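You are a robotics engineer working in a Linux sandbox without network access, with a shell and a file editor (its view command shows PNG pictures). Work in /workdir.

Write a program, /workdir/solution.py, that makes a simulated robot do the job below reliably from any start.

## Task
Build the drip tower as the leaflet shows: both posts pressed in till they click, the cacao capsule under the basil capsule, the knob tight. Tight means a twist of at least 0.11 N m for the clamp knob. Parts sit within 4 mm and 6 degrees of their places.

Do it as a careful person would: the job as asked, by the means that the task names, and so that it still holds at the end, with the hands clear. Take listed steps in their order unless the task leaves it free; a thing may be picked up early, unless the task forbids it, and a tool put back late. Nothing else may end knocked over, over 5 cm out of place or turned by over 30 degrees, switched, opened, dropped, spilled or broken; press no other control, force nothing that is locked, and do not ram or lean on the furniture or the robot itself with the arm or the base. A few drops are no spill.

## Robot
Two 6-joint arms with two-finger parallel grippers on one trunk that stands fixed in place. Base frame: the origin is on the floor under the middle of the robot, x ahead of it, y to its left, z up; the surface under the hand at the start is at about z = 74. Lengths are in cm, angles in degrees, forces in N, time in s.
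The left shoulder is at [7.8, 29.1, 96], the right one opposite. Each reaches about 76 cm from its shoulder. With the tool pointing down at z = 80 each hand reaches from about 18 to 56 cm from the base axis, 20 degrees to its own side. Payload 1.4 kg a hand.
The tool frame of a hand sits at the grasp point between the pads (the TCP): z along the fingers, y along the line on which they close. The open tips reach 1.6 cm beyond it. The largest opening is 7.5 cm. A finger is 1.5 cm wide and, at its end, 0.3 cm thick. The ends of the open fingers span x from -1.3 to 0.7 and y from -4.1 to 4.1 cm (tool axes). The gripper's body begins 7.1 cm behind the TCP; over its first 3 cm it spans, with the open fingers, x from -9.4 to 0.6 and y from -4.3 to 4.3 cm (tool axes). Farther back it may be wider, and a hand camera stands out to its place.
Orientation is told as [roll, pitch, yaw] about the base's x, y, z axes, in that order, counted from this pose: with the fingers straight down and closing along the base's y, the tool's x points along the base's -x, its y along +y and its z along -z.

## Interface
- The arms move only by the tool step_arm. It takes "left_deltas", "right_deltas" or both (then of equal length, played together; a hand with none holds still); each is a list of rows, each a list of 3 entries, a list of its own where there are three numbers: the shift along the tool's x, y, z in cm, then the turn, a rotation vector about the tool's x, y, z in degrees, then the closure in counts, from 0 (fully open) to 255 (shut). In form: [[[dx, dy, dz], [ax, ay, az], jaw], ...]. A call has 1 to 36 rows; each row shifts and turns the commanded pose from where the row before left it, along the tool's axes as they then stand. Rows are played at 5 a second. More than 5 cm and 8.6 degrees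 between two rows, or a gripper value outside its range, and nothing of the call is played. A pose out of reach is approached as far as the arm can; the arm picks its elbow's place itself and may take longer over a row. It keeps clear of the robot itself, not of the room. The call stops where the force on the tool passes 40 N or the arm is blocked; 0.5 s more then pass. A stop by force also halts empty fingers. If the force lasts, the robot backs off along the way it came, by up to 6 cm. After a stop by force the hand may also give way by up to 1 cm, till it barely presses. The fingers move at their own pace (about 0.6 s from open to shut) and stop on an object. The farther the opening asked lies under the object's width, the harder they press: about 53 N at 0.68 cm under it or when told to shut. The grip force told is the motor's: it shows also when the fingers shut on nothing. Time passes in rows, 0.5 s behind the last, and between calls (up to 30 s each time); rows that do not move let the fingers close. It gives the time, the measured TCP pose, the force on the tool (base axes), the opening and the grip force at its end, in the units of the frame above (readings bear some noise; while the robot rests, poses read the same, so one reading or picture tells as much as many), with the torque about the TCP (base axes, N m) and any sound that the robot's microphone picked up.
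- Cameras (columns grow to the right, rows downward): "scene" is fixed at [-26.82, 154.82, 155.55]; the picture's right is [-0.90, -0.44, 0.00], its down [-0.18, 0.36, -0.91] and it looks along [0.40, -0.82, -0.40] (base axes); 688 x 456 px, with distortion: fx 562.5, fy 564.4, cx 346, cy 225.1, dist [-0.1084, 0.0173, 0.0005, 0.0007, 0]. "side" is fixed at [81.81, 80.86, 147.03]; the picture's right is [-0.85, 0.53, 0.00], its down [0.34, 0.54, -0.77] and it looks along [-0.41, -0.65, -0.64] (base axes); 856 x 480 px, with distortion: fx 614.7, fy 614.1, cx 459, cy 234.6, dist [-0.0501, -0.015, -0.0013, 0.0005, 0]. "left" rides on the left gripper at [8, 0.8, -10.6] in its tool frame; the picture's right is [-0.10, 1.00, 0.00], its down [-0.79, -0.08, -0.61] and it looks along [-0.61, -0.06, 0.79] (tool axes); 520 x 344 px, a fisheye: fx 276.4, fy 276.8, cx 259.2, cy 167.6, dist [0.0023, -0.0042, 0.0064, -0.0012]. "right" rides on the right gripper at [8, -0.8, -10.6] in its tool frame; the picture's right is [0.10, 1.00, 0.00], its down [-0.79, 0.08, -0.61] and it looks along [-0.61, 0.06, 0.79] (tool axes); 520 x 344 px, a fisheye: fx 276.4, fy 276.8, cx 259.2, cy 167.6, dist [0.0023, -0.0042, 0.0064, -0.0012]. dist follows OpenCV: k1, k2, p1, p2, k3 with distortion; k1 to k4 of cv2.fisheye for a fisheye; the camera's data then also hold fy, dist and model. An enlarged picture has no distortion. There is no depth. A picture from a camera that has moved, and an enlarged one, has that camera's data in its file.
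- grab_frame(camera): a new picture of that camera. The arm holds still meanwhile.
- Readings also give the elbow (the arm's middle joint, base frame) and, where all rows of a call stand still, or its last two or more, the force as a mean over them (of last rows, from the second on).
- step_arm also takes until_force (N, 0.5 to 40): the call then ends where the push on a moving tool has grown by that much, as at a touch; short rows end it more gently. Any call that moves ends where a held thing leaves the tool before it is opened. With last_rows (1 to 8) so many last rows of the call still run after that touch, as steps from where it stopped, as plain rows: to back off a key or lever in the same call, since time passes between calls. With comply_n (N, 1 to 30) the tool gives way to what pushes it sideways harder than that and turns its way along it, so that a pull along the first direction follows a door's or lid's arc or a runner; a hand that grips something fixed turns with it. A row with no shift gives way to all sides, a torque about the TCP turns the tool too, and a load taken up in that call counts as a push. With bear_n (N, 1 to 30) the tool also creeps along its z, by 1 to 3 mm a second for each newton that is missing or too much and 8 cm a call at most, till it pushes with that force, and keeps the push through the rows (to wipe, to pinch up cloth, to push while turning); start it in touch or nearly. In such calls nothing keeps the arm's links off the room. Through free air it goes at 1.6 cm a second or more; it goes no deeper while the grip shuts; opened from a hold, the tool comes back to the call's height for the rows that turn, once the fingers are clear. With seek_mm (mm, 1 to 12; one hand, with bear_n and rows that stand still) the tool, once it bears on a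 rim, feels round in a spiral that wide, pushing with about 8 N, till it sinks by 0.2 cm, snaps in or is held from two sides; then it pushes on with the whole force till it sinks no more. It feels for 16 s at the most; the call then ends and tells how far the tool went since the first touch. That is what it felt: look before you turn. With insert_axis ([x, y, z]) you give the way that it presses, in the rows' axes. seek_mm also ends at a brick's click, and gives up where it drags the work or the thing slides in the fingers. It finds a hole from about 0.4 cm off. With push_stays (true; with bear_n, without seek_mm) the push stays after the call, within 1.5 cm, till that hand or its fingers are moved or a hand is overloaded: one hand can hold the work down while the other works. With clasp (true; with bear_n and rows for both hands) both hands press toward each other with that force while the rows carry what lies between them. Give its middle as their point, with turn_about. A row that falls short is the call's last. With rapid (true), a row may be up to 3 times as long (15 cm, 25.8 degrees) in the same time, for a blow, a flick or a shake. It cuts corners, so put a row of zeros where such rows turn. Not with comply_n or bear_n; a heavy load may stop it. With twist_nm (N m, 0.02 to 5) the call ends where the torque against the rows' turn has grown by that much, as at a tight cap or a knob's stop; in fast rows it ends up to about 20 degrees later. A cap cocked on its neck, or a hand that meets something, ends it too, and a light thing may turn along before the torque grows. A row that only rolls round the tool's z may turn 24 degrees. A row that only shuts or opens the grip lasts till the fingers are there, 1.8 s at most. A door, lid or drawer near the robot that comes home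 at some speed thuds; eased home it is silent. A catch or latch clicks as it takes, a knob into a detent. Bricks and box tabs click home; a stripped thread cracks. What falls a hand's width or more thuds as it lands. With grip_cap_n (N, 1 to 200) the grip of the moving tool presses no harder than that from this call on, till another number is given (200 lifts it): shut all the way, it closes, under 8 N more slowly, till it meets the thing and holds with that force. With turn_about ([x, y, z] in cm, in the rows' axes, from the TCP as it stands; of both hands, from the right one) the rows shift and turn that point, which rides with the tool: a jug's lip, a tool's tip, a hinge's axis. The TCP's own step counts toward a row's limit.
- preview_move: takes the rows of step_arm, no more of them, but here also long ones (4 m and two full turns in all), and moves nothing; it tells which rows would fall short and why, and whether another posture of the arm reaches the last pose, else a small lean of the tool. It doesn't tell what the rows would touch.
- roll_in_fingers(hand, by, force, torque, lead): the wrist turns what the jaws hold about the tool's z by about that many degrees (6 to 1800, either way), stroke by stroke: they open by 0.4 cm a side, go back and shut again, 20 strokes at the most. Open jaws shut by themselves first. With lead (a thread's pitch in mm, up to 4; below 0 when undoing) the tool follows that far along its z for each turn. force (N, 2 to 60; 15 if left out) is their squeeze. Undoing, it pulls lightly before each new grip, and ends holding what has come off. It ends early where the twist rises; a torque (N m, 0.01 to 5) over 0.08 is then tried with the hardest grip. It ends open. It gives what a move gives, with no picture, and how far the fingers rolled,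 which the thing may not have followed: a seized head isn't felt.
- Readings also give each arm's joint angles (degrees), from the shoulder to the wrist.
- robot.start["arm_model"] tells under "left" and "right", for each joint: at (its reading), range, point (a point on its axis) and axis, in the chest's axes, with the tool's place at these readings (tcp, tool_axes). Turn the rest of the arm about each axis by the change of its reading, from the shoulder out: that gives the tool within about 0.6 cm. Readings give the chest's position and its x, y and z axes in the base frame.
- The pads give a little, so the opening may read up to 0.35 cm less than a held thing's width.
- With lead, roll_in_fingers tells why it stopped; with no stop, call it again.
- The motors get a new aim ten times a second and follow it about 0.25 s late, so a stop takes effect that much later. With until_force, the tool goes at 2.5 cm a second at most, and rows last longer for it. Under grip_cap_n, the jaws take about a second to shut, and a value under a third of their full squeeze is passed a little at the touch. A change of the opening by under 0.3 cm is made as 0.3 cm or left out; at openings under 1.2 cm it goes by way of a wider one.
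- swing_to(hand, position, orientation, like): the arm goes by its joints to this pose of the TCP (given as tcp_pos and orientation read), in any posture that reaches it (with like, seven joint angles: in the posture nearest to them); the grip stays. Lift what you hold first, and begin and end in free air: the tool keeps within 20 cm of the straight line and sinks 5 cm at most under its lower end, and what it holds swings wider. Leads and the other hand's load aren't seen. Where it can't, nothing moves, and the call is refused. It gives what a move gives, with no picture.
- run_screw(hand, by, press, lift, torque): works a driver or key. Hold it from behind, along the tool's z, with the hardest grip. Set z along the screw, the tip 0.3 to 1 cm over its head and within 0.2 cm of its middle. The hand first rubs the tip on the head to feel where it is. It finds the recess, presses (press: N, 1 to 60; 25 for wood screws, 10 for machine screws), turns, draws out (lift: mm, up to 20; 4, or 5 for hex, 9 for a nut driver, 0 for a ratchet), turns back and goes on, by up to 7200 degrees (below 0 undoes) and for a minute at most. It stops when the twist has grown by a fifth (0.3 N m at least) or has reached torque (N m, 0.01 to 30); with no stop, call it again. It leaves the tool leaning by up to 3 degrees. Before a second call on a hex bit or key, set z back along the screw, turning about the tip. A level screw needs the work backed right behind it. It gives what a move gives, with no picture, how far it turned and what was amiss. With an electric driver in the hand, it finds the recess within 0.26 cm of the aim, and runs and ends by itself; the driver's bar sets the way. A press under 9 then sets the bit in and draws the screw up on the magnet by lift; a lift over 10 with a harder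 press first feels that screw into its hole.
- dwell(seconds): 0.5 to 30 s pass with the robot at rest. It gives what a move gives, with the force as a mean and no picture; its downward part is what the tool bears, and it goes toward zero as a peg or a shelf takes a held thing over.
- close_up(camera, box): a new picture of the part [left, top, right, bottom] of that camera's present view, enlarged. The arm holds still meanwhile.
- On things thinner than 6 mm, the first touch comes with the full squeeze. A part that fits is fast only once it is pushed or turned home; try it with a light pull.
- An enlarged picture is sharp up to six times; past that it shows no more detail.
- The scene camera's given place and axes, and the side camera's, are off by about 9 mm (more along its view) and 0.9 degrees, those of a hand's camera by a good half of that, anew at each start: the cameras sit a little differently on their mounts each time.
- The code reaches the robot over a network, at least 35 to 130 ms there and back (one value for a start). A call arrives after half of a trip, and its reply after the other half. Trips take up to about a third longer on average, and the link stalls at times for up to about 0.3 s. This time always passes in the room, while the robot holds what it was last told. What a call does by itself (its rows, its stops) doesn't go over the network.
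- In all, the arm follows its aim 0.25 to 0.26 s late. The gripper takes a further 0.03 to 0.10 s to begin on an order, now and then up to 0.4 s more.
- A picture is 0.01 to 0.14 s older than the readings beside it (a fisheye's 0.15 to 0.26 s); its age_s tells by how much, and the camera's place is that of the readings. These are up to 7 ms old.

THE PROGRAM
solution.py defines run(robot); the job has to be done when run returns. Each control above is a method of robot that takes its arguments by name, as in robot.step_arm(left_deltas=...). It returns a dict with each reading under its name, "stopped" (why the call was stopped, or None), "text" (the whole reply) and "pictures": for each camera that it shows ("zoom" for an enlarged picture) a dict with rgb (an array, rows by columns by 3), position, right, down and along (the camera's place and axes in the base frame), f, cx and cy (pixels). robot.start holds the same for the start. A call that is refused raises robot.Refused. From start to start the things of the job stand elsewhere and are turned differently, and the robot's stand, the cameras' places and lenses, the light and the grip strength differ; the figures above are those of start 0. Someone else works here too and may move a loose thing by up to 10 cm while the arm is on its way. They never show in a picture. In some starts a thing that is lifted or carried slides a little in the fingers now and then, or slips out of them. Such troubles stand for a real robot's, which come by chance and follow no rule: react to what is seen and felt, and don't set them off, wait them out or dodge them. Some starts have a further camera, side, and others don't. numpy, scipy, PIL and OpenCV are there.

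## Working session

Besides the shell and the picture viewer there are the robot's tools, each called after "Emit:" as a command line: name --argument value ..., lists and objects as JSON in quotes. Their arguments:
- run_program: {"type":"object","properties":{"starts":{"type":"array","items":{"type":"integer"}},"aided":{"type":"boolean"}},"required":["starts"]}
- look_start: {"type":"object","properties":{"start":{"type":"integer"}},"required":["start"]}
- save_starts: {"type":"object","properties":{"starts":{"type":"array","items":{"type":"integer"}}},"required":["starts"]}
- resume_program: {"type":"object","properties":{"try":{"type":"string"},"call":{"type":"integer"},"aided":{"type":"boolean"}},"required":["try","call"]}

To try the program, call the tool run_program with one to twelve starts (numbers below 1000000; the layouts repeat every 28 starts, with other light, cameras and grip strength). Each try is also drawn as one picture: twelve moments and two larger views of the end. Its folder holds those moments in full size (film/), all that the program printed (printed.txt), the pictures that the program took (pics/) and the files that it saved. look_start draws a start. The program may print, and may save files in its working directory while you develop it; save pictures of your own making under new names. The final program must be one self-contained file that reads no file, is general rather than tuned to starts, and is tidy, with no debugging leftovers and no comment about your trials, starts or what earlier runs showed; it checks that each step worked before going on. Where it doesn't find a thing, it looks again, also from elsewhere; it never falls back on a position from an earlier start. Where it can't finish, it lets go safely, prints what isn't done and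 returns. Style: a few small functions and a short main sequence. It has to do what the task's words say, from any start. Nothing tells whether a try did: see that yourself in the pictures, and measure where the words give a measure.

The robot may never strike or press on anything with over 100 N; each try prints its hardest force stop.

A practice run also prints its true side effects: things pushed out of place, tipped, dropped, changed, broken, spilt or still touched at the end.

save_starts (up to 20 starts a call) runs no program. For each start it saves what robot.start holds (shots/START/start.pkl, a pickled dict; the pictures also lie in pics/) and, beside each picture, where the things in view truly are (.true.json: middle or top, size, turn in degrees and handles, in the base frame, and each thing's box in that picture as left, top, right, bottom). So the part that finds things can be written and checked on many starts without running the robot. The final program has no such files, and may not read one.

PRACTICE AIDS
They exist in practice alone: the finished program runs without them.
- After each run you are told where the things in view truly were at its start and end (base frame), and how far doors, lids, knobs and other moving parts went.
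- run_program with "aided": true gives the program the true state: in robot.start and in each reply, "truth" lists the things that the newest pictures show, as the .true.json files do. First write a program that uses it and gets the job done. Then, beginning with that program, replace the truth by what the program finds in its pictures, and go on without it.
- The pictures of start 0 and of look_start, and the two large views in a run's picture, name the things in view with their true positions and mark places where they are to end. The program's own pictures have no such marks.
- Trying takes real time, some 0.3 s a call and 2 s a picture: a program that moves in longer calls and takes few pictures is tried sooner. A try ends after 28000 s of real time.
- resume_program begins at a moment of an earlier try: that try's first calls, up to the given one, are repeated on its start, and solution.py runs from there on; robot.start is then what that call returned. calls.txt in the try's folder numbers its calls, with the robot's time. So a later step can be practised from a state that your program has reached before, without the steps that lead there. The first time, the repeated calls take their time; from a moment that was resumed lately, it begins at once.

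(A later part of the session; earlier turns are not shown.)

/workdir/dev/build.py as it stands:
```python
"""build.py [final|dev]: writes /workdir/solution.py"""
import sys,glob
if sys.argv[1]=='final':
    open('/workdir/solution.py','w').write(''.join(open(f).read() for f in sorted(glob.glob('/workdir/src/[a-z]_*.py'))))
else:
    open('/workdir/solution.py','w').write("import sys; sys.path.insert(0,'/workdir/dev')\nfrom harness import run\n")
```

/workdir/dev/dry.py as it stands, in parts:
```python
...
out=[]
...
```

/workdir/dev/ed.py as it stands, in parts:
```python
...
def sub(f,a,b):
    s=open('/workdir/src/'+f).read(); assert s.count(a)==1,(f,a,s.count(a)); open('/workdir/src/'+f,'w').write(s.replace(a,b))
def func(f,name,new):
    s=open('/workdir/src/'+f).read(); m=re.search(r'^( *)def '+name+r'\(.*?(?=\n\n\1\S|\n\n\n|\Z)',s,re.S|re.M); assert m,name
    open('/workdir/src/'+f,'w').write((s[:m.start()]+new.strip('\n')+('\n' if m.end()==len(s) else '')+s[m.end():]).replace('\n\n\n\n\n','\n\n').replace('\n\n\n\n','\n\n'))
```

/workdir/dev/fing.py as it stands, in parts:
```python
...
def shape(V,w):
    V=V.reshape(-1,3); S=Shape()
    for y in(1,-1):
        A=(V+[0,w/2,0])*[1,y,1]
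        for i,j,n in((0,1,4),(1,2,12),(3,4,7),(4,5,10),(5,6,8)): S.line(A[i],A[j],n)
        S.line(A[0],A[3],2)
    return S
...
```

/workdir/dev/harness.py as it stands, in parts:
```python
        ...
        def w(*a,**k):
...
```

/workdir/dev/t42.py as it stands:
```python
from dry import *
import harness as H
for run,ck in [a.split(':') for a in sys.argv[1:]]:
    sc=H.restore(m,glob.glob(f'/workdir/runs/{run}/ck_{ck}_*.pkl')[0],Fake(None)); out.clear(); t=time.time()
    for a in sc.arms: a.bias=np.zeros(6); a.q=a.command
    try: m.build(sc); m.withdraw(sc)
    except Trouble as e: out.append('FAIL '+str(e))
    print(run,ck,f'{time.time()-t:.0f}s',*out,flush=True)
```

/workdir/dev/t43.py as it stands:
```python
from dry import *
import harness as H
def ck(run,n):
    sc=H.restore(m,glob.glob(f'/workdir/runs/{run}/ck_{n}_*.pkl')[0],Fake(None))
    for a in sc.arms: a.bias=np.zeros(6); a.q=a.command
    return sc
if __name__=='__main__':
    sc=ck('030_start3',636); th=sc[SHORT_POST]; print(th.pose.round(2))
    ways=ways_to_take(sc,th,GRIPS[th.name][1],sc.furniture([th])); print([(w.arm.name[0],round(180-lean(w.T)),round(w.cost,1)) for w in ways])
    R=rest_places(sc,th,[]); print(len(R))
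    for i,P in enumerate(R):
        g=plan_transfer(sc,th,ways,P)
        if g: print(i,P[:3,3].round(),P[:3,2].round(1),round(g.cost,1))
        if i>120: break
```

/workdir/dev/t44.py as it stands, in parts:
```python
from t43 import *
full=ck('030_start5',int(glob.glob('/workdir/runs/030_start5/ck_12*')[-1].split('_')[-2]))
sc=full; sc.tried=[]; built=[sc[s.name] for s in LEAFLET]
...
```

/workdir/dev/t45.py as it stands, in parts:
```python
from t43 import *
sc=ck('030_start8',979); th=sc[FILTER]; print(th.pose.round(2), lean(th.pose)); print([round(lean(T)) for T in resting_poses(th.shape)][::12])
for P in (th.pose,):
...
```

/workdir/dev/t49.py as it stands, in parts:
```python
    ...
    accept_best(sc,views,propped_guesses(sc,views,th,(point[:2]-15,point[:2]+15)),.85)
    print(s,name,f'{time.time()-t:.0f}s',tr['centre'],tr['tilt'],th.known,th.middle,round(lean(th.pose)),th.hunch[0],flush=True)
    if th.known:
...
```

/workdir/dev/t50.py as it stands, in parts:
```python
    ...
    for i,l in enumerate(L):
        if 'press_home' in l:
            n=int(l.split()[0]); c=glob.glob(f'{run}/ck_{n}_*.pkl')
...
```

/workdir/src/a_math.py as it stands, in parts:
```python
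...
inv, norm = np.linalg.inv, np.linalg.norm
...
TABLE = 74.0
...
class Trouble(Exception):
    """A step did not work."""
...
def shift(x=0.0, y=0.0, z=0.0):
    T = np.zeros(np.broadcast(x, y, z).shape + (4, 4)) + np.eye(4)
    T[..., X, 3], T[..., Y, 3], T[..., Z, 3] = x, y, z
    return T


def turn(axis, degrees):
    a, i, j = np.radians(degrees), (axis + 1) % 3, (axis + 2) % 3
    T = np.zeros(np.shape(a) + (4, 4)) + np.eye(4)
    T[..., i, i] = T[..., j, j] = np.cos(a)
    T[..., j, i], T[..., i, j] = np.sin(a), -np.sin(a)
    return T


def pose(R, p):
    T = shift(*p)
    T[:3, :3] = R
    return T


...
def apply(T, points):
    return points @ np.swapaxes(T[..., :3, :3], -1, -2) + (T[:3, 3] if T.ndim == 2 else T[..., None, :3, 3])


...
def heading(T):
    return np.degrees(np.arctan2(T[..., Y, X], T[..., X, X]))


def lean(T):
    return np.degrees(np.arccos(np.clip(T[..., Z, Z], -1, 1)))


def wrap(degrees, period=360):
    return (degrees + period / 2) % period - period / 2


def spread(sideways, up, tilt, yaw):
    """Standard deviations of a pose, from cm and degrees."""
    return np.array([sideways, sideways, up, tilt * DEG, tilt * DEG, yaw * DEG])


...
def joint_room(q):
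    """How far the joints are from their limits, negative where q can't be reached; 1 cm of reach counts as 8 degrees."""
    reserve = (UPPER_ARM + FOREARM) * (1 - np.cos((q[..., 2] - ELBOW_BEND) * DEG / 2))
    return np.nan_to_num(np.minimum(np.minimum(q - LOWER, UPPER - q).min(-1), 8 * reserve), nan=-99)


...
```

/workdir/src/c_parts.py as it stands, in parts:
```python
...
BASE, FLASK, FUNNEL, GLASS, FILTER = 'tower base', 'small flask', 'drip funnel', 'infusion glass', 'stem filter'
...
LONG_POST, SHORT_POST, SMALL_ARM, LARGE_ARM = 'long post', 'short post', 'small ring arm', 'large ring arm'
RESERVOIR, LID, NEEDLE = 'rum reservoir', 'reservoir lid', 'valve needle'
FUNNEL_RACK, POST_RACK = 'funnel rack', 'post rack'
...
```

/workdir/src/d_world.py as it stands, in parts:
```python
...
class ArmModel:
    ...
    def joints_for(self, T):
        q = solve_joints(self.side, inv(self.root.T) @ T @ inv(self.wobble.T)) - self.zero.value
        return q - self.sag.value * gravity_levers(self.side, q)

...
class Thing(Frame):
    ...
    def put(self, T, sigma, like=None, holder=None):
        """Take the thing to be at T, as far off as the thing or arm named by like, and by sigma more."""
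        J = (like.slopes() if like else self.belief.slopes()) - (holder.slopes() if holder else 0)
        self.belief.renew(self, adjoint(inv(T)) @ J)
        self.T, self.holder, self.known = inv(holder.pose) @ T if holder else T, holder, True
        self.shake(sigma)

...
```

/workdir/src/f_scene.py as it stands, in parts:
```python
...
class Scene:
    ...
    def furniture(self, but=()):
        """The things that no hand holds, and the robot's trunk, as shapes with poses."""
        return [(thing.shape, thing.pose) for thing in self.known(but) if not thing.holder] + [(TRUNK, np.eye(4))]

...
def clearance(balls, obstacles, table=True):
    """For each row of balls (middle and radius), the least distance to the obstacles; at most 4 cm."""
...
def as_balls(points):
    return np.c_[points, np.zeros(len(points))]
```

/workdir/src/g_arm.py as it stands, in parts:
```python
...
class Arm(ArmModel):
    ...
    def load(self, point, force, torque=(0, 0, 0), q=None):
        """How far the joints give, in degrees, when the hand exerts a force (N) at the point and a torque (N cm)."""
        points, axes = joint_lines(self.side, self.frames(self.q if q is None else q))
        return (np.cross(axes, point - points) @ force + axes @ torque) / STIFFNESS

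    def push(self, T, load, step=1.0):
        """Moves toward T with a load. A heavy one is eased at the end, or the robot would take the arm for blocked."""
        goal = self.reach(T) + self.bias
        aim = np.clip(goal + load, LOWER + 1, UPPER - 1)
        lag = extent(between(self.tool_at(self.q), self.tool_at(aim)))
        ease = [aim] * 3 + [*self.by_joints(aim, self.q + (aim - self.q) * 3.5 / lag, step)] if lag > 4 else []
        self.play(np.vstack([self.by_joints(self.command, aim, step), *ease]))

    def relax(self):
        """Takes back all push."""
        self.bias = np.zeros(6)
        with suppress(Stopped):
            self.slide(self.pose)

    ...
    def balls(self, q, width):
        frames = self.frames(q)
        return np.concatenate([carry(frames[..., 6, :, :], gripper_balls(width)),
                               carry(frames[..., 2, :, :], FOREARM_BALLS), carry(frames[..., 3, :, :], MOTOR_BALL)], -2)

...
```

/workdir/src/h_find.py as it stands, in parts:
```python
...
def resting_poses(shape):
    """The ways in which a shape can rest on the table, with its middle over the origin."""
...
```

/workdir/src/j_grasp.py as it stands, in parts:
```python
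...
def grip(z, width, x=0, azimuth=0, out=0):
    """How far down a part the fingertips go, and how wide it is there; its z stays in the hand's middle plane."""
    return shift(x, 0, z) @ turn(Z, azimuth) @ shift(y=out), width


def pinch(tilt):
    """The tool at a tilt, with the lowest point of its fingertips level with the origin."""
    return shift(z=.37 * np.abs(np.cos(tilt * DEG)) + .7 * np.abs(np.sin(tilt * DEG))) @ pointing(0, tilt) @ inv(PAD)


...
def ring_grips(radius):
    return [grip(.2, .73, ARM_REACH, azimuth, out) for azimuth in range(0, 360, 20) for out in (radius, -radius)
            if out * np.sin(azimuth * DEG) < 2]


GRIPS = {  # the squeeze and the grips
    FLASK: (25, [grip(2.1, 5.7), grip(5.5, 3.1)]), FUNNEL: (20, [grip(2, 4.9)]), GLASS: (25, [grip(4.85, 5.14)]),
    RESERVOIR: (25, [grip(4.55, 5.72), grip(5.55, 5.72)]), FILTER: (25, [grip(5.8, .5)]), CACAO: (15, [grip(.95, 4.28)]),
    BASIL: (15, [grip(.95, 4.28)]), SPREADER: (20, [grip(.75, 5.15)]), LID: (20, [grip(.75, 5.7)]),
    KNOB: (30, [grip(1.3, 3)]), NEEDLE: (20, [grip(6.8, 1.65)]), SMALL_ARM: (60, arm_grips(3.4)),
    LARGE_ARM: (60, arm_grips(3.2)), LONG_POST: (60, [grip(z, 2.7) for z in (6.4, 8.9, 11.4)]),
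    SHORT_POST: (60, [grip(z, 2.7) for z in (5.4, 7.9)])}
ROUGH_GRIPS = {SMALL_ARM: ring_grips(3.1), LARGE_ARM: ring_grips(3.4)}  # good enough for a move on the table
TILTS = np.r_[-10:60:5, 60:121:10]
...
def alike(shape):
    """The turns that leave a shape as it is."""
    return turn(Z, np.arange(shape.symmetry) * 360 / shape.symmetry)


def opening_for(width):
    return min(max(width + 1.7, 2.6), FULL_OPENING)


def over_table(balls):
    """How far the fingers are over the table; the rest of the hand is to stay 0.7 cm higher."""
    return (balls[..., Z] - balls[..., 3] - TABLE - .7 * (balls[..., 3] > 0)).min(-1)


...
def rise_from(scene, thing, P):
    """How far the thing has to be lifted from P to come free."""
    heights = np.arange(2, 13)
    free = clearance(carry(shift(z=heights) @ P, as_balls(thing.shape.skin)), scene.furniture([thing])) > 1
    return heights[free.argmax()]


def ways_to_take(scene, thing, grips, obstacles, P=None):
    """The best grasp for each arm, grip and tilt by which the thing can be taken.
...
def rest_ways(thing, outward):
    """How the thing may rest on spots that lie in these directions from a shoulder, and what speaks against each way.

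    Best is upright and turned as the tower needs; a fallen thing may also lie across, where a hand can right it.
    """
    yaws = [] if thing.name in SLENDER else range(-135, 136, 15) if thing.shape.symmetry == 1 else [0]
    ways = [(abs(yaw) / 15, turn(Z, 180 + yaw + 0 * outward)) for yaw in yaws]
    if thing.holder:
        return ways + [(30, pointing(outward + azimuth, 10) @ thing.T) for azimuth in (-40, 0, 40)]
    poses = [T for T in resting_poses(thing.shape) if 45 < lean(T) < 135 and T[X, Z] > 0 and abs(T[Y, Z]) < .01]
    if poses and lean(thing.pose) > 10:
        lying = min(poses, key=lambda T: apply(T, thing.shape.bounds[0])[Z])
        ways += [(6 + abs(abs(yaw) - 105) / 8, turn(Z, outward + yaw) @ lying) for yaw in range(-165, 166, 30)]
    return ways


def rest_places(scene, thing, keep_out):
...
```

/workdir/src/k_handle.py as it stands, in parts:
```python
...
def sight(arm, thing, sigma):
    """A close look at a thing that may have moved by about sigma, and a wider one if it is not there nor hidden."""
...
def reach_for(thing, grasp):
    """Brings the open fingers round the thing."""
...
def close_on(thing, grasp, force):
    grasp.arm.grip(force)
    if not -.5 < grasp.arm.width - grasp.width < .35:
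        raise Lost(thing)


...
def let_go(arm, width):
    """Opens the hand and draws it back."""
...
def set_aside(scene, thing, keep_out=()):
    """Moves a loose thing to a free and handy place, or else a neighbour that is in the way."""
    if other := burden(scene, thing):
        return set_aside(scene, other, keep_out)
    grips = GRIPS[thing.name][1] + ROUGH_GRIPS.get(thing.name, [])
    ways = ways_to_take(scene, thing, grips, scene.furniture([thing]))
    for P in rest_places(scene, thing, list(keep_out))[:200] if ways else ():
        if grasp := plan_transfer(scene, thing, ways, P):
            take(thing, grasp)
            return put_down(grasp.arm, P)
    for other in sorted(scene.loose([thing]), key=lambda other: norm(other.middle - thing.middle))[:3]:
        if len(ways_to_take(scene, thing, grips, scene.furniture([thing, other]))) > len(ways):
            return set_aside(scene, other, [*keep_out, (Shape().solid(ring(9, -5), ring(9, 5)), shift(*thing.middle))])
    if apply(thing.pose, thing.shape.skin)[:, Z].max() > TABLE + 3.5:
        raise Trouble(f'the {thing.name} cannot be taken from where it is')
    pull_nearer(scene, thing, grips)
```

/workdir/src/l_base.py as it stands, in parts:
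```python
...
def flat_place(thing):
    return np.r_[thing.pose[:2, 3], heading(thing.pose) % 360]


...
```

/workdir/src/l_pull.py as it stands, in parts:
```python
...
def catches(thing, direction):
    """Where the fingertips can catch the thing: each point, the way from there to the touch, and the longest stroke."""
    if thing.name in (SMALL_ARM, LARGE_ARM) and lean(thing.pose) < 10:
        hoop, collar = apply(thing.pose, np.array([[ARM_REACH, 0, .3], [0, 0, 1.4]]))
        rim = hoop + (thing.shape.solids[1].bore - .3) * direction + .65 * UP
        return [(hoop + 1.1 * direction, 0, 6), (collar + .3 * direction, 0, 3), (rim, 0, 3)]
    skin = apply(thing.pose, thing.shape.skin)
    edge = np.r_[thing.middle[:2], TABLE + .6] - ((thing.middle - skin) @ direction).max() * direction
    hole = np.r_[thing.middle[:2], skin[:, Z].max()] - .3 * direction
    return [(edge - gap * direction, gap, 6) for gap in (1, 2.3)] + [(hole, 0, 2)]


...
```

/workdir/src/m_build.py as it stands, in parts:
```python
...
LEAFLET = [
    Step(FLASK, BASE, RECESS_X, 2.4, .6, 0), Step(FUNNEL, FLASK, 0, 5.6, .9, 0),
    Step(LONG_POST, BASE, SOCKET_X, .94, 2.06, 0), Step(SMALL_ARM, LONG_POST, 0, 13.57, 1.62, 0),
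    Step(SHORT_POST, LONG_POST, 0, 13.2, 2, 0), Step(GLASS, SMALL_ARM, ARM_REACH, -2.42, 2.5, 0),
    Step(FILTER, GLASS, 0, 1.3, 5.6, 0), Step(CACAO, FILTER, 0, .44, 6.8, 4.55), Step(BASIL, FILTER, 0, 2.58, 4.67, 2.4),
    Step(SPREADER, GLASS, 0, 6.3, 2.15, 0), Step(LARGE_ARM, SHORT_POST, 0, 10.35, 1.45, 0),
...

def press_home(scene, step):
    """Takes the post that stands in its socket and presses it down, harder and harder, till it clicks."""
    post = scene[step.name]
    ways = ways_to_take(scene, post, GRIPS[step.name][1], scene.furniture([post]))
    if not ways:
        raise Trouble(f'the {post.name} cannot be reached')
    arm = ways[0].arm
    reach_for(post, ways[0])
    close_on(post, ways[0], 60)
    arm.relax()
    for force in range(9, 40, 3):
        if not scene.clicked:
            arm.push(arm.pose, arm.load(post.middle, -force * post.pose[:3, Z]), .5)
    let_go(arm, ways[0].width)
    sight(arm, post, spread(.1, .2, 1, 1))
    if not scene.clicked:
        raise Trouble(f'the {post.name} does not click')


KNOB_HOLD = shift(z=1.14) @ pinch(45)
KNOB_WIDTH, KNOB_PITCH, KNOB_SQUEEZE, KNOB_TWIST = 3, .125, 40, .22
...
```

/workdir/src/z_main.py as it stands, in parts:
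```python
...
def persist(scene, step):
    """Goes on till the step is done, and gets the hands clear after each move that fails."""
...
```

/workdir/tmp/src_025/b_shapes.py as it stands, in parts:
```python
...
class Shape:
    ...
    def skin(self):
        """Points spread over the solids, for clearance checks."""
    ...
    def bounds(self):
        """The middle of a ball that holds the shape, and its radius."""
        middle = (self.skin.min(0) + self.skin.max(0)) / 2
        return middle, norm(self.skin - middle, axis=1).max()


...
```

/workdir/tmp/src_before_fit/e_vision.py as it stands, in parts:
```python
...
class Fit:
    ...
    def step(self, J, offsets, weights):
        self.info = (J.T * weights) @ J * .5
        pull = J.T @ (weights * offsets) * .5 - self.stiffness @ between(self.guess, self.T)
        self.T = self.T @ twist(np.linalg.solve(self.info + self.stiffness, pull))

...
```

```bash
cd /workdir/dev; export OMP_NUM_THREADS=1 OPENBLAS_NUM_THREADS=1; python - <<'E'
from ed import *
func('m_build','press_home','''def press_home(scene, step):
    """Takes the post that stands in its socket, squares it with the base and presses it, ever harder, till it clicks."""
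    post = scene[step.name]
    ways = ways_to_take(scene, post, GRIPS[step.name][1], scene.furniture([post]))
    if not ways:
        raise Trouble(f'the {post.name} cannot be reached')
    grasp, arm = ways[0], ways[0].arm
    reach_for(post, grasp)
    close_on(post, grasp, 60)
    arm.relax()
    for force in range(6, 40, 3):
        if not scene.clicked:
            askew = wrap(heading(arm.pose @ inv(grasp.T)) - heading(scene[BASE].pose), 90)
            T = post.pose @ turn(Z, -askew) @ inv(post.pose) @ arm.pose
            arm.push(T, arm.load(post.middle, -force * post.pose[:3, Z]), .5)
    let_go(arm, grasp.width)
    sight(arm, post, spread(.1, .2, 1, 1))
    if not scene.clicked:
        raise Trouble(f'the {post.name} does not click')
''')
sub('j_grasp',"ROUGH_GRIPS = {SMALL_ARM: ring_grips(3.1), LARGE_ARM: ring_grips(3.4)}  # good enough for a move on the table",
"""ROUGH_GRIPS = {  # good enough for a move on the table
    SMALL_ARM: ring_grips(3.1), LARGE_ARM: ring_grips(3.4), FILTER: [grip(4, .5)]}""")
sub('j_grasp',"""        ways += [(6 + abs(abs(yaw) - 105) / 8, turn(Z, outward + yaw) @ lying) for yaw in range(-165, 166, 30)]
""","""        ways += [(6 + abs(abs(yaw) - 105) / 8, turn(Z, outward + yaw) @ lying) for yaw in range(-165, 166, 30)]
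    if thing.name == FILTER and lean(thing.pose) > 10:
        ways += [(tilt / 10, turn(Z, outward) @ turn(Y, tilt)) for tilt in (20, 35)]
""")
sub('j_grasp',"""    Best is upright and turned as the tower needs; a fallen thing may also lie across, where a hand can right it.
""","""    Best is upright and turned as the tower needs; a fallen thing may also lie across, where a hand can right it.
    The filter may be left leaning, as it tips onto its wide foot.
""")
E
cat ed.py; cat > t51.py <<'E'
from t43 import *
PD0=m.put_down
def pd(a,P):
    th=a.held; out.append(f'lean{lean(P):.0f}'); PD0(a,P)
    if th.name==FILTER and lean(P)<50: th.put(shift(*P[:2,3],TABLE),np.zeros(6))
m.put_down=pd
for x,y in eval(sys.argv[1]):
  for h in range(0,360,45):
    sc=ck('030_start8',979); th=sc[FILTER]; sc.tried=[]
    L=min([T for T in resting_poses(th.shape) if 30<lean(T)<150 and abs(T[1,2])<.01 and T[0,2]>0],key=lambda T:apply(T,th.shape.bounds[0])[2])
    P=shift(x,y,TABLE)@turn(Z,h)@L
    if clearance(as_balls(apply(P,th.shape.skin)),sc.furniture([th]),False)<.2: continue
    th.put(P,np.zeros(6)); out.clear(); t=time.time()
    n=[0]; A=m.advance
    def adv(*a):
        n[0]+=1
        if n[0]>6: raise KeyboardInterrupt
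        A(*a)
    m.advance=adv
    try: m.persist(sc,LEAFLET[6]); r='OK'
    except (Trouble,KeyboardInterrupt) as e: r='FAIL'
    m.advance=A
    print(x,y,h,r,f'{time.time()-t:.0f}s',' '.join(out)[:170],flush=True)
E
(timeout 560 python t51.py '[(36,24),(47,14),(30,36)]' > ../tmp/fA.txt 2>&1 &); timeout 560 python t51.py '[(43,38),(34,-24),(55,40)]' > ../tmp/fB.txt 2>&1; sleep 5; cat ../tmp/fA.txt ../tmp/fB.txt
```

```text
import re
def sub(f,a,b):
    s=open('/workdir/src/'+f).read(); assert s.count(a)==1,(f,a,s.count(a)); open('/workdir/src/'+f,'w').write(s.replace(a,b))
def func(f,name,new):
    s=open('/workdir/src/'+f).read(); m=re.search(r'^( *)def '+name+r'\(.*?(?=\n\n\1\S|\n\n\n|\Z)',s,re.S|re.M); assert m,name
    open('/workdir/src/'+f,'w').write((s[:m.start()]+new.strip('\n')+('\n' if m.end()==len(s) else '')+s[m.end():]).replace('\n\n\n\n\n','\n\n').replace('\n\n\n\n','\n\n'))
36 24 0 FAIL 3s filte:l110(11) lean106 >(44,34) filte:l110(11) lean106 >(44,31) filte:l110(11) lean106 >(44,37) filte:l110(11) lean106 >(44,31) filte:l110(12) lean106 >(44,37) filte:l110
36 24 45 FAIL 3s filte:l110(11) lean106 >(44,34) filte:l110(11) lean106 >(44,31) filte:l110(11) lean106 >(44,37) filte:l110(11) lean106 >(44,31) filte:l110(12) lean106 >(44,37) filte:l110
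36 24 90 FAIL 3s filte:l110(11) lean106 >(44,34) filte:l110(11) lean106 >(44,31) filte:l110(11) lean106 >(44,37) filte:l110(11) lean106 >(44,31) filte:l110(12) lean106 >(44,37) filte:l110
36 24 135 FAIL 3s filte:l110(10) lean106 >(44,34) filte:l110(11) lean106 >(44,31) filte:l110(11) lean106 >(44,37) filte:l110(11) lean106 >(44,31) filte:l110(12) lean106 >(44,37) filte:l110
36 24 180 FAIL 3s filte:l110(10) lean106 >(44,34) filte:l110(11) lean106 >(44,31) filte:l110(11) lean106 >(44,37) filte:l110(11) lean106 >(44,31) filte:l110(12) lean106 >(44,37) filte:l110
36 24 225 FAIL 3s filte:l110(10) lean106 >(44,34) filte:l110(11) lean106 >(44,31) filte:l110(11) lean106 >(44,37) filte:l110(11) lean106 >(44,31) filte:l110(12) lean106 >(44,37) filte:l110
36 24 270 FAIL 3s filte:l110(11) lean106 >(44,34) filte:l110(11) lean106 >(44,31) filte:l110(11) lean106 >(44,37) filte:l110(11) lean106 >(44,31) filte:l110(12) lean106 >(44,37) filte:l110
36 24 315 FAIL 3s filte:l110(11) lean106 >(44,34) filte:l110(11) lean106 >(44,31) filte:l110(11) lean106 >(44,37) filte:l110(11) lean106 >(44,31) filte:l110(12) lean106 >(44,37) filte:l110
47 14 180 FAIL 2s !!stem filter: the stem filter cannot be taken from where it is
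30 36 0 FAIL 3s filte:l110(10) lean106 >(43,40) filte:l110(11) lean106 >(45,34) filte:l110(11) lean106 >(43,40) filte:l110(12) lean106 >(45,34) filte:l110(12) lean106 >(43,40) filte:l110
30 36 45 FAIL 3s filte:l110(10) lean106 >(43,40) filte:l110(11) lean106 >(45,34) filte:l110(11) lean106 >(43,40) filte:l110(12) lean106 >(45,34) filte:l110(12) lean106 >(43,40) filte:l110
30 36 90 FAIL 3s filte:l110(11) lean106 >(43,40) filte:l110(11) lean106 >(45,34) filte:l110(11) lean106 >(43,40) filte:l110(12) lean106 >(45,34) filte:l110(12) lean106 >(43,40) filte:l110
30 36 135 FAIL 3s filte:l110(10) lean106 >(43,40) filte:l110(11) lean106 >(45,34) filte:l110(11) lean106 >(43,40) filte:l110(12) lean106 >(45,34) filte:l110(12) lean106 >(43,40) filte:l110
30 36 180 FAIL 3s filte:l110(10) lean106 >(43,40) filte:l110(11) lean106 >(45,34) filte:l110(11) lean106 >(43,40) filte:l110(12) lean106 >(45,34) filte:l110(12) lean106 >(43,40) filte:l110
30 36 225 FAIL 3s filte:l110(10) lean106 >(43,40) filte:l110(11) lean106 >(45,34) filte:l110(11) lean106 >(43,40) filte:l110(12) lean106 >(45,34) filte:l110(12) lean106 >(43,40) filte:l110
30 36 270 FAIL 3s filte:l110(11) lean106 >(43,40) filte:l110(11) lean106 >(45,34) filte:l110(11) lean106 >(43,40) filte:l110(12) lean106 >(45,34) filte:l110(12) lean106 >(43,40) filte:l110
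30 36 315 FAIL 3s filte:l110(11) lean106 >(43,40) filte:l110(11) lean106 >(45,34) filte:l110(11) lean106 >(43,40) filte:l110(12) lean106 >(45,34) filte:l110(12) lean106 >(43,40) filte:l110
43 38 0 FAIL 3s reser:l25(1) lean0 >(57,29) filte:l110(10) lean106 >(43,40) filte:l110(11) lean106 >(45,37) filte:l110(11) lean106 >(43,43) filte:l110(11) lean106 >(45,37) filte:l110(12)
43 38 45 FAIL 3s reser:l25(1) lean0 >(57,29) filte:l110(11) lean106 >(43,40) filte:l110(11) lean106 >(45,37) filte:l110(11) lean106 >(43,43) filte:l110(11) lean106 >(45,37) filte:l110(12)
43 38 90 FAIL 3s filte:l110(11) lean106 >(43,40) filte:l110(11) lean106 >(45,34) filte:l110(11) lean106 >(43,40) filte:l110(12) lean106 >(45,34) filte:l110(12) lean106 >(43,40) filte:l110
43 38 135 FAIL 3s filte:l110(10) lean106 >(43,40) filte:l110(11) lean106 >(45,34) filte:l110(12) lean106 >(43,40) filte:l110(12) lean106 >(45,34) filte:l110(14) lean106 >(43,40) filte:l110
43 38 180 FAIL 3s filte:l110(10) lean106 >(43,40) filte:l110(11) lean106 >(45,34) filte:l110(11) lean106 >(43,40) filte:l110(12) lean106 >(45,34) filte:l110(12) lean106 >(43,40) filte:l110
43 38 225 FAIL 3s filte:l110(11) lean106 >(43,40) filte:l110(11) lean106 >(45,34) filte:l110(11) lean106 >(43,40) filte:l110(12) lean106 >(45,34) filte:l110(12) lean106 >(43,40) filte:l110
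43 38 270 FAIL 3s filte:l110(11) lean106 >(45,37) filte:l110(11) lean106 >(43,43) filte:l110(12) lean106 >(45,37) filte:l110(12) lean106 >(43,43) filte:l110(14) lean106 >(45,37) filte:l110
43 38 315 FAIL 3s filte:l110(11) lean106 >(43,40) filte:l110(11) lean106 >(45,34) filte:l110(11) lean106 >(43,40) filte:l110(12) lean106 >(45,34) filte:l110(12) lean106 >(43,40) filte:l110
34 -24 0 FAIL 3s filte:r110(11) lean106 >(34,-17) filte:r110(10) lean106 >(39,-20) filte:r110(10) lean106 >(34,-17) filte:r110(13) lean106 >(39,-20) filte:r110(13) lean106 >(34,-17) filte
34 -24 45 FAIL 3s filte:r110(10) lean106 >(34,-17) filte:r110(10) lean106 >(39,-20) filte:r110(10) lean106 >(34,-17) filte:r110(13) lean106 >(39,-20) filte:r110(13) lean106 >(34,-17) filte
34 -24 90 FAIL 4s filte:r110(10) lean106 >(34,-17) filte:r110(13) lean106 >(39,-20) filte:r110(10) lean106 >(34,-17) filte:r110(16) lean106 >(39,-20) filte:r110(13) lean106 >(34,-17) filte
34 -24 135 FAIL 3s filte:r110(10) lean106 >(34,-17) filte:r110(10) lean106 >(39,-20) filte:r110(10) lean106 >(34,-17) filte:r110(13) lean106 >(39,-20) filte:r110(13) lean106 >(34,-17) filte
34 -24 180 FAIL 3s filte:r110(10) lean106 >(34,-17) filte:r110(10) lean106 >(39,-20) filte:r110(10) lean106 >(34,-17) filte:r110(13) lean106 >(39,-20) filte:r110(13) lean106 >(34,-17) filte
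34 -24 225 FAIL 3s filte:r110(10) lean106 >(34,-17) filte:r110(10) lean106 >(39,-20) filte:r110(10) lean106 >(34,-17) filte:r110(13) lean106 >(39,-20) filte:r110(13) lean106 >(34,-17) filte
34 -24 270 FAIL 3s filte:r110(10) lean106 >(39,-20) filte:r110(10) lean106 >(34,-17) filte:r110(10) lean106 >(39,-20) filte:r110(13) lean106 >(34,-17) filte:r110(13) lean106 >(39,-20) filte
34 -24 315 FAIL 3s filte:r110(11) lean106 >(34,-17) filte:r110(10) lean106 >(39,-20) filte:r110(10) lean106 >(34,-17) filte:r110(13) lean106 >(39,-20) filte:r110(13) lean106 >(34,-17) filteTraceback (most recent call last):
  File "<stdin>", line 2, in <module>
  File "/workdir/dev/ed.py", line 5, in func
    s=open('/workdir/src/'+f).read(); m=re.search(r'^( *)def '+name+r'\(.*?(?=\n\n\1\S|\n\n\n|\Z)',s,re.S|re.M); assert m,name
      ~~~~^^^^^^^^^^^^^^^^^^^
FileNotFoundError: [Errno 2] No such file or directory: '/workdir/src/m_build'
```

```bash
cd /workdir/dev; export OMP_NUM_THREADS=1 OPENBLAS_NUM_THREADS=1; python - <<'E' || exit
from ed import *
func('m_build.py','press_home','''def press_home(scene, step):
    """Takes the post that stands in its socket, squares it with the base and presses it, ever harder, till it clicks."""
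    post = scene[step.name]
    ways = ways_to_take(scene, post, GRIPS[step.name][1], scene.furniture([post]))
    if not ways:
        raise Trouble(f'the {post.name} cannot be reached')
    grasp, arm = ways[0], ways[0].arm
    reach_for(post, grasp)
    close_on(post, grasp, 60)
    arm.relax()
    for force in range(6, 40, 3):
        if not scene.clicked:
            askew = wrap(heading(arm.pose @ inv(grasp.T)) - heading(scene[BASE].pose), 90)
            T = post.pose @ turn(Z, -askew) @ inv(post.pose) @ arm.pose
            arm.push(T, arm.load(post.middle, -force * post.pose[:3, Z]), .5)
    let_go(arm, grasp.width)
    sight(arm, post, spread(.1, .2, 1, 1))
    if not scene.clicked:
        raise Trouble(f'the {post.name} does not click')
''')
sub('j_grasp.py',"ROUGH_GRIPS = {SMALL_ARM: ring_grips(3.1), LARGE_ARM: ring_grips(3.4)}  # good enough for a move on the table",
"""ROUGH_GRIPS = {  # good enough for a move on the table
    SMALL_ARM: ring_grips(3.1), LARGE_ARM: ring_grips(3.4), FILTER: [grip(3.5, .5)]}""")
sub('j_grasp.py',"""        ways += [(6 + abs(abs(yaw) - 105) / 8, turn(Z, outward + yaw) @ lying) for yaw in range(-165, 166, 30)]
""","""        ways += [(6 + abs(abs(yaw) - 105) / 8, turn(Z, outward + yaw) @ lying) for yaw in range(-165, 166, 30)]
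    if thing.name == FILTER and lean(thing.pose) > 10:
        ways += [(tilt / 10, turn(Z, outward) @ turn(Y, tilt)) for tilt in (20, 35)]
""")
sub('j_grasp.py',"""    Best is upright and turned as the tower needs; a fallen thing may also lie across, where a hand can right it.
""","""    Best is upright and turned as the tower needs; a fallen thing may also lie across, where a hand can right it.
    The filter may be left leaning, as it tips onto its wide foot.
""")
E
(timeout 560 python t51.py '[(36,24),(30,36)]' > ../tmp/fA.txt 2>&1 &); timeout 560 python t51.py '[(34,-24)]' > ../tmp/fB.txt 2>&1; sleep 25; cat ../tmp/fA.txt ../tmp/fB.txt | cut -c1-150
```

```text
36 24 0 OK 1s filte:l90(4) lean35 >(41,31) filte:l30(2)
36 24 45 OK 1s filte:l80(5) lean20 >(42,31) filte:l30(2)
36 24 90 OK 2s filte:l70(4) lean20 >(42,31) filte:l30(2)
36 24 135 OK 2s filte:l60(6) lean20 >(42,31) filte:l30(2)
36 24 180 OK 3s filte:r80(9) lean20 >(42,31) filte:l30(2)
36 24 225 OK 2s filte:l70(5) lean20 >(42,31) filte:l30(2)
36 24 270 OK 1s filte:l80(5) lean20 >(42,31) filte:l30(2)
36 24 315 OK 2s filte:l80(6) lean20 >(42,31) filte:l30(2)
30 36 0 OK 1s filte:l80(5) lean20 >(42,37) filte:l30(2)
30 36 45 OK 1s filte:l80(5) lean20 >(42,37) filte:l30(2)
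30 36 90 OK 1s filte:l70(4) lean20 >(42,37) filte:l30(2)
30 36 135 OK 2s filte:l60(8) lean20 >(42,37) filte:l30(2)
30 36 180 OK 2s filte:l100(2) lean106 >(43,40) filte:l70(4) lean20 >(42,37) filte:l30(2)
30 36 225 OK 2s filte:l70(13) lean35 >(32,34) filte:l25(2)
30 36 270 OK 2s filte:l70(4) lean20 >(42,37) filte:l30(2)
30 36 315 OK 1s filte:l70(4) lean20 >(42,37) filte:l30(2)
34 -24 0 OK 2s filte:r80(5) lean20 >(39,-17) filte:r20(2)
34 -24 45 OK 2s filte:r80(5) lean20 >(39,-17) filte:r20(2)
34 -24 90 OK 2s filte:r90(4) lean35 >(38,-18) filte:r20(2)
34 -24 135 OK 3s filte:r70(5) lean20 >(39,-17) filte:r20(2)
34 -24 180 OK 3s filte:l80(12) lean20 >(42,-17) filte:r20(2)
34 -24 225 OK 2s filte:r60(9) lean20 >(39,-17) filte:r20(2)
34 -24 270 OK 1s filte:r70(4) lean20 >(39,-17) filte:r20(2)
34 -24 315 OK 1s filte:r80(5) lean20 >(39,-17) filte:r20(2)
```

```bash
cd /workdir/dev; export OMP_NUM_THREADS=1 OPENBLAS_NUM_THREADS=1; cat > t52.py <<'E'
from t43 import *
sc=ck('030_start17',9436); th=sc[SHORT_POST]; P=th.pose; print(P.round(2)); print('rack',flat_place(sc[POST_RACK]),'needle',sc[NEEDLE].middle,'base',flat_place(sc[BASE]))
obs=sc.furniture([th]); print('rise',rise_from(sc,th,P))
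ways=ways_to_take(sc,th,GRIPS[th.name][1],obs); print([(w.arm.name[0],round(180-lean(w.T)),round(w.cost,1)) for w in ways])
arm=sc.arms[1]; tilts=np.r_[TILTS,-TILTS[TILTS>10],130,140]
for place,width in GRIPS[th.name][1]:
    for k,A in enumerate(alike(th.shape)):
        for t in tilts:
            T=P@A@place@pinch(t); q=arm.joints_for(np.array([T,T@shift(z=-3),T@shift(z=-7),shift(z=rise_from(sc,th,P))@T])); r=joint_room(q).min()
            if r>-3:
                b=arm.balls(q,opening_for(width)); print(place[2,3],k,t,f'room {r:.1f} tilt {180-lean(T):.0f} gap {clearance(b,obs,False).min():.2f} self {clearance(b[:3],[(th.shape,P)],False).min():.2f} over {over_table(b[0]):.2f}')
E
python t52.py | head -40
```

```text
[[  0.    -0.96  -0.3   62.97]
 [ -0.    -0.3    0.96 -18.08]
 [ -1.    -0.    -0.    79.96]
 [  0.     0.     0.     1.  ]]
rack [ 58.83 -18.95 271.48] needle [ 59.03 -25.58  78.54] base [ 38.55  -0.6  195.  ]
rise 2
[]
5.4 1 -30 room 2.3 tilt 90 gap -3.82 self 0.80 over 0.13
5.4 1 -35 room 8.0 tilt 90 gap -3.56 self 0.80 over 0.13
5.4 1 -40 room 3.0 tilt 90 gap -4.33 self 0.80 over 0.13
5.4 1 -45 room -2.4 tilt 90 gap -3.54 self 0.80 over 0.13
5.4 1 -120 room -2.0 tilt 90 gap -3.64 self 0.80 over 0.15
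5.4 3 30 room 1.6 tilt 90 gap -5.32 self 0.48 over 0.11
5.4 3 35 room 6.4 tilt 90 gap -4.41 self 0.61 over 0.11
5.4 3 40 room 11.4 tilt 90 gap -4.40 self 0.49 over 0.11
5.4 3 45 room 16.6 tilt 90 gap -5.67 self 0.53 over 0.11
5.4 3 50 room 11.0 tilt 90 gap -4.97 self 0.79 over 0.11
5.4 3 55 room 5.7 tilt 90 gap -3.74 self 0.79 over 0.11
5.4 3 60 room 0.9 tilt 90 gap -4.36 self 0.79 over 0.11
5.4 3 140 room -2.0 tilt 90 gap -2.96 self 0.79 over 0.14
7.9 1 -35 room 5.1 tilt 90 gap -3.57 self 0.80 over 0.12
7.9 1 -40 room 6.5 tilt 90 gap -4.95 self 0.80 over 0.12
7.9 1 -45 room 0.5 tilt 90 gap -5.63 self 0.80 over 0.12
7.9 3 30 room -0.5 tilt 90 gap -4.19 self 0.79 over 0.11
7.9 3 35 room 4.0 tilt 90 gap -4.80 self 0.79 over 0.11
7.9 3 40 room 8.9 tilt 90 gap -4.66 self 0.79 over 0.11
7.9 3 45 room 14.0 tilt 90 gap -4.90 self 0.79 over 0.11
7.9 3 50 room 14.1 tilt 90 gap -5.52 self 0.79 over 0.11
7.9 3 55 room 8.6 tilt 90 gap -4.74 self 0.79 over 0.11
7.9 3 60 room 3.5 tilt 90 gap -4.79 self 0.79 over 0.11
```

```bash
cd /workdir/dev; export OMP_NUM_THREADS=1 OPENBLAS_NUM_THREADS=1; python - <<'E' || exit
from ed import *
sub('k_handle.py',"if apply(thing.pose, thing.shape.skin)[:, Z].max() > TABLE + 3.5:","if np.ptp(apply(thing.pose, thing.shape.skin)[:, Z]) > 3.5:")
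sub('l_pull.py',"    return [(edge - gap * direction, gap, 6) for gap in (1, 2.3)] + [(hole, 0, 2)]","    return [(edge - gap * direction, gap, 6) for gap in (1, 2.3) if skin[:, Z].min() < TABLE + .3] + [(hole, 0, 2)]")
E
python t42.py 030_start17:9436 030_start8:979 030_start16:9331 030_start3:9492 | cut -c1-420
```

```text
030_start17 9436 17s glass:l35(2) >(57,33) PULL:post:r20[-0.5  1.9] PULL:post:r20[-0.5  1.9] short:l40(8) >(46,15) short:l55(5) glass:l25(1) filte:l25(2) cacao:r20(2) basil:r20(2) sprea:l20(2) large:r10(2) >(48,-20) large:r30(2) knob:r35(3) reser:l30(2) lid:r35(3) needl:r40(3)
030_start8 979 7s filte:l80(5) >(42,31) filte:l35(2) cacao:r35(3) basil:r20(2) sprea:l25(2) large:r30(3) knob:r35(2) reser:l35(2) lid:r35(3) needl:r40(3)
030_start16 9331 10s long:r55(7) small:r20(2) short:r30(2) glass:l30(2) filte:l20(3) cacao:l35(3) basil:r20(2) sprea:l20(2) large:r30(2) knob:l40(2) reser:l30(2) lid:l30(4) needl:r40(3)
030_start3 9492 12s short:r120(4) >(37,-45) short:r55(4) glass:l25(1) filte:l30(2) cacao:l20(2) basil:l25(2) sprea:r20(2) large:r0(4) >(45,-44) large:r30(5) knob:l45(3) reser:l30(2) lid:l30(3) needl:r40(4)
```

```bash
cd /workdir/dev; export OMP_NUM_THREADS=1 OPENBLAS_NUM_THREADS=1; cat > t53.py <<'E'
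from t43 import *
last=int(glob.glob('/workdir/runs/030_start5/ck_12*')[-1].split('_')[-2])
for name in sys.argv[1:]:
  name=getattr(m,name); k=[s.name for s in LEAFLET].index(name); res=[]
  for x,y in ((32,-26),(46,-32),(50,-20),(57,-34),(34,26),(47,40)):
    for h in range(0,360,60):
        sc=ck('030_start5',last); sc.tried=[]; sc.clicked=False; built=[sc[s.name] for s in LEAFLET]; sc.built=built[:k]
        for i,t in enumerate(built): t.known=i<=k
        th=sc[name]
        L=min([T for T in resting_poses(th.shape) if 30<lean(T)<150 and abs(T[1,2])<.01 and T[0,2]>0],key=lambda T:apply(T,th.shape.bounds[0])[2])
        P=shift(x,y,TABLE)@turn(Z,h)@L
        if clearance(as_balls(apply(P,th.shape.skin)),sc.furniture([th]),False)<.2: continue
        th.put(P,np.zeros(6)); out.clear(); n=[0]; A=m.advance
        def adv(*a):
            n[0]+=1
            if n[0]>7: raise KeyboardInterrupt
            A(*a)
        m.advance=adv
        try: m.persist(sc,LEAFLET[k]); res.append(n[0])
        except (Trouble,KeyboardInterrupt) as e: res.append(0); res.count(0)<3 and print('  ',x,y,h,' '.join(out)[:130])
        m.advance=A
  print(name,f'lean {lean(L):.0f}',''.join(map(str,res)),flush=True)
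E
(timeout 570 python t53.py NEEDLE FLASK FUNNEL CACAO > ../tmp/fA.txt 2>&1 &); timeout 570 python t53.py KNOB GLASS RESERVOIR LONG_POST SHORT_POST > ../tmp/fB.txt 2>&1; sleep 5; cat ../tmp/fA.txt ../tmp/fB.txt | cut -c1-160
```

```text
valve needle lean 84 222222222322222332332322222322432223
small flask lean 114 332323332223333223332223332322332223
drip funnel lean 59 222222222222222222222222222222222222
cacao capsule lean 90 222222222222222222322222222222222222
clamp knob lean 83 222222222322222332222322222222222332
infusion glass lean 80 222222222222222222322222222222222222
rum reservoir lean 96 222222222222332222322222222222222222
long post lean 90 2223222223223323223233222322322
short post lean 90 22232222232233233232332223222232
```

```bash
cd /workdir/dev
echo '{"truth":1,"drop":{"8":["FILTER","NEEDLE"],"17":["SHORT_POST","NEEDLE"],"16":["LONG_POST","FILTER","NEEDLE"],"3":["SHORT_POST","FILTER","NEEDLE"],"15":["FILTER","NEEDLE"],"10":["FILTER","CACAO","NEEDLE"],"12":["FILTER","SPREADER","NEEDLE"]}}' > cfg.json; python build.py dev; cat ../solution.py
```

```text
import sys; sys.path.insert(0,'/workdir/dev')
from harness import run
```

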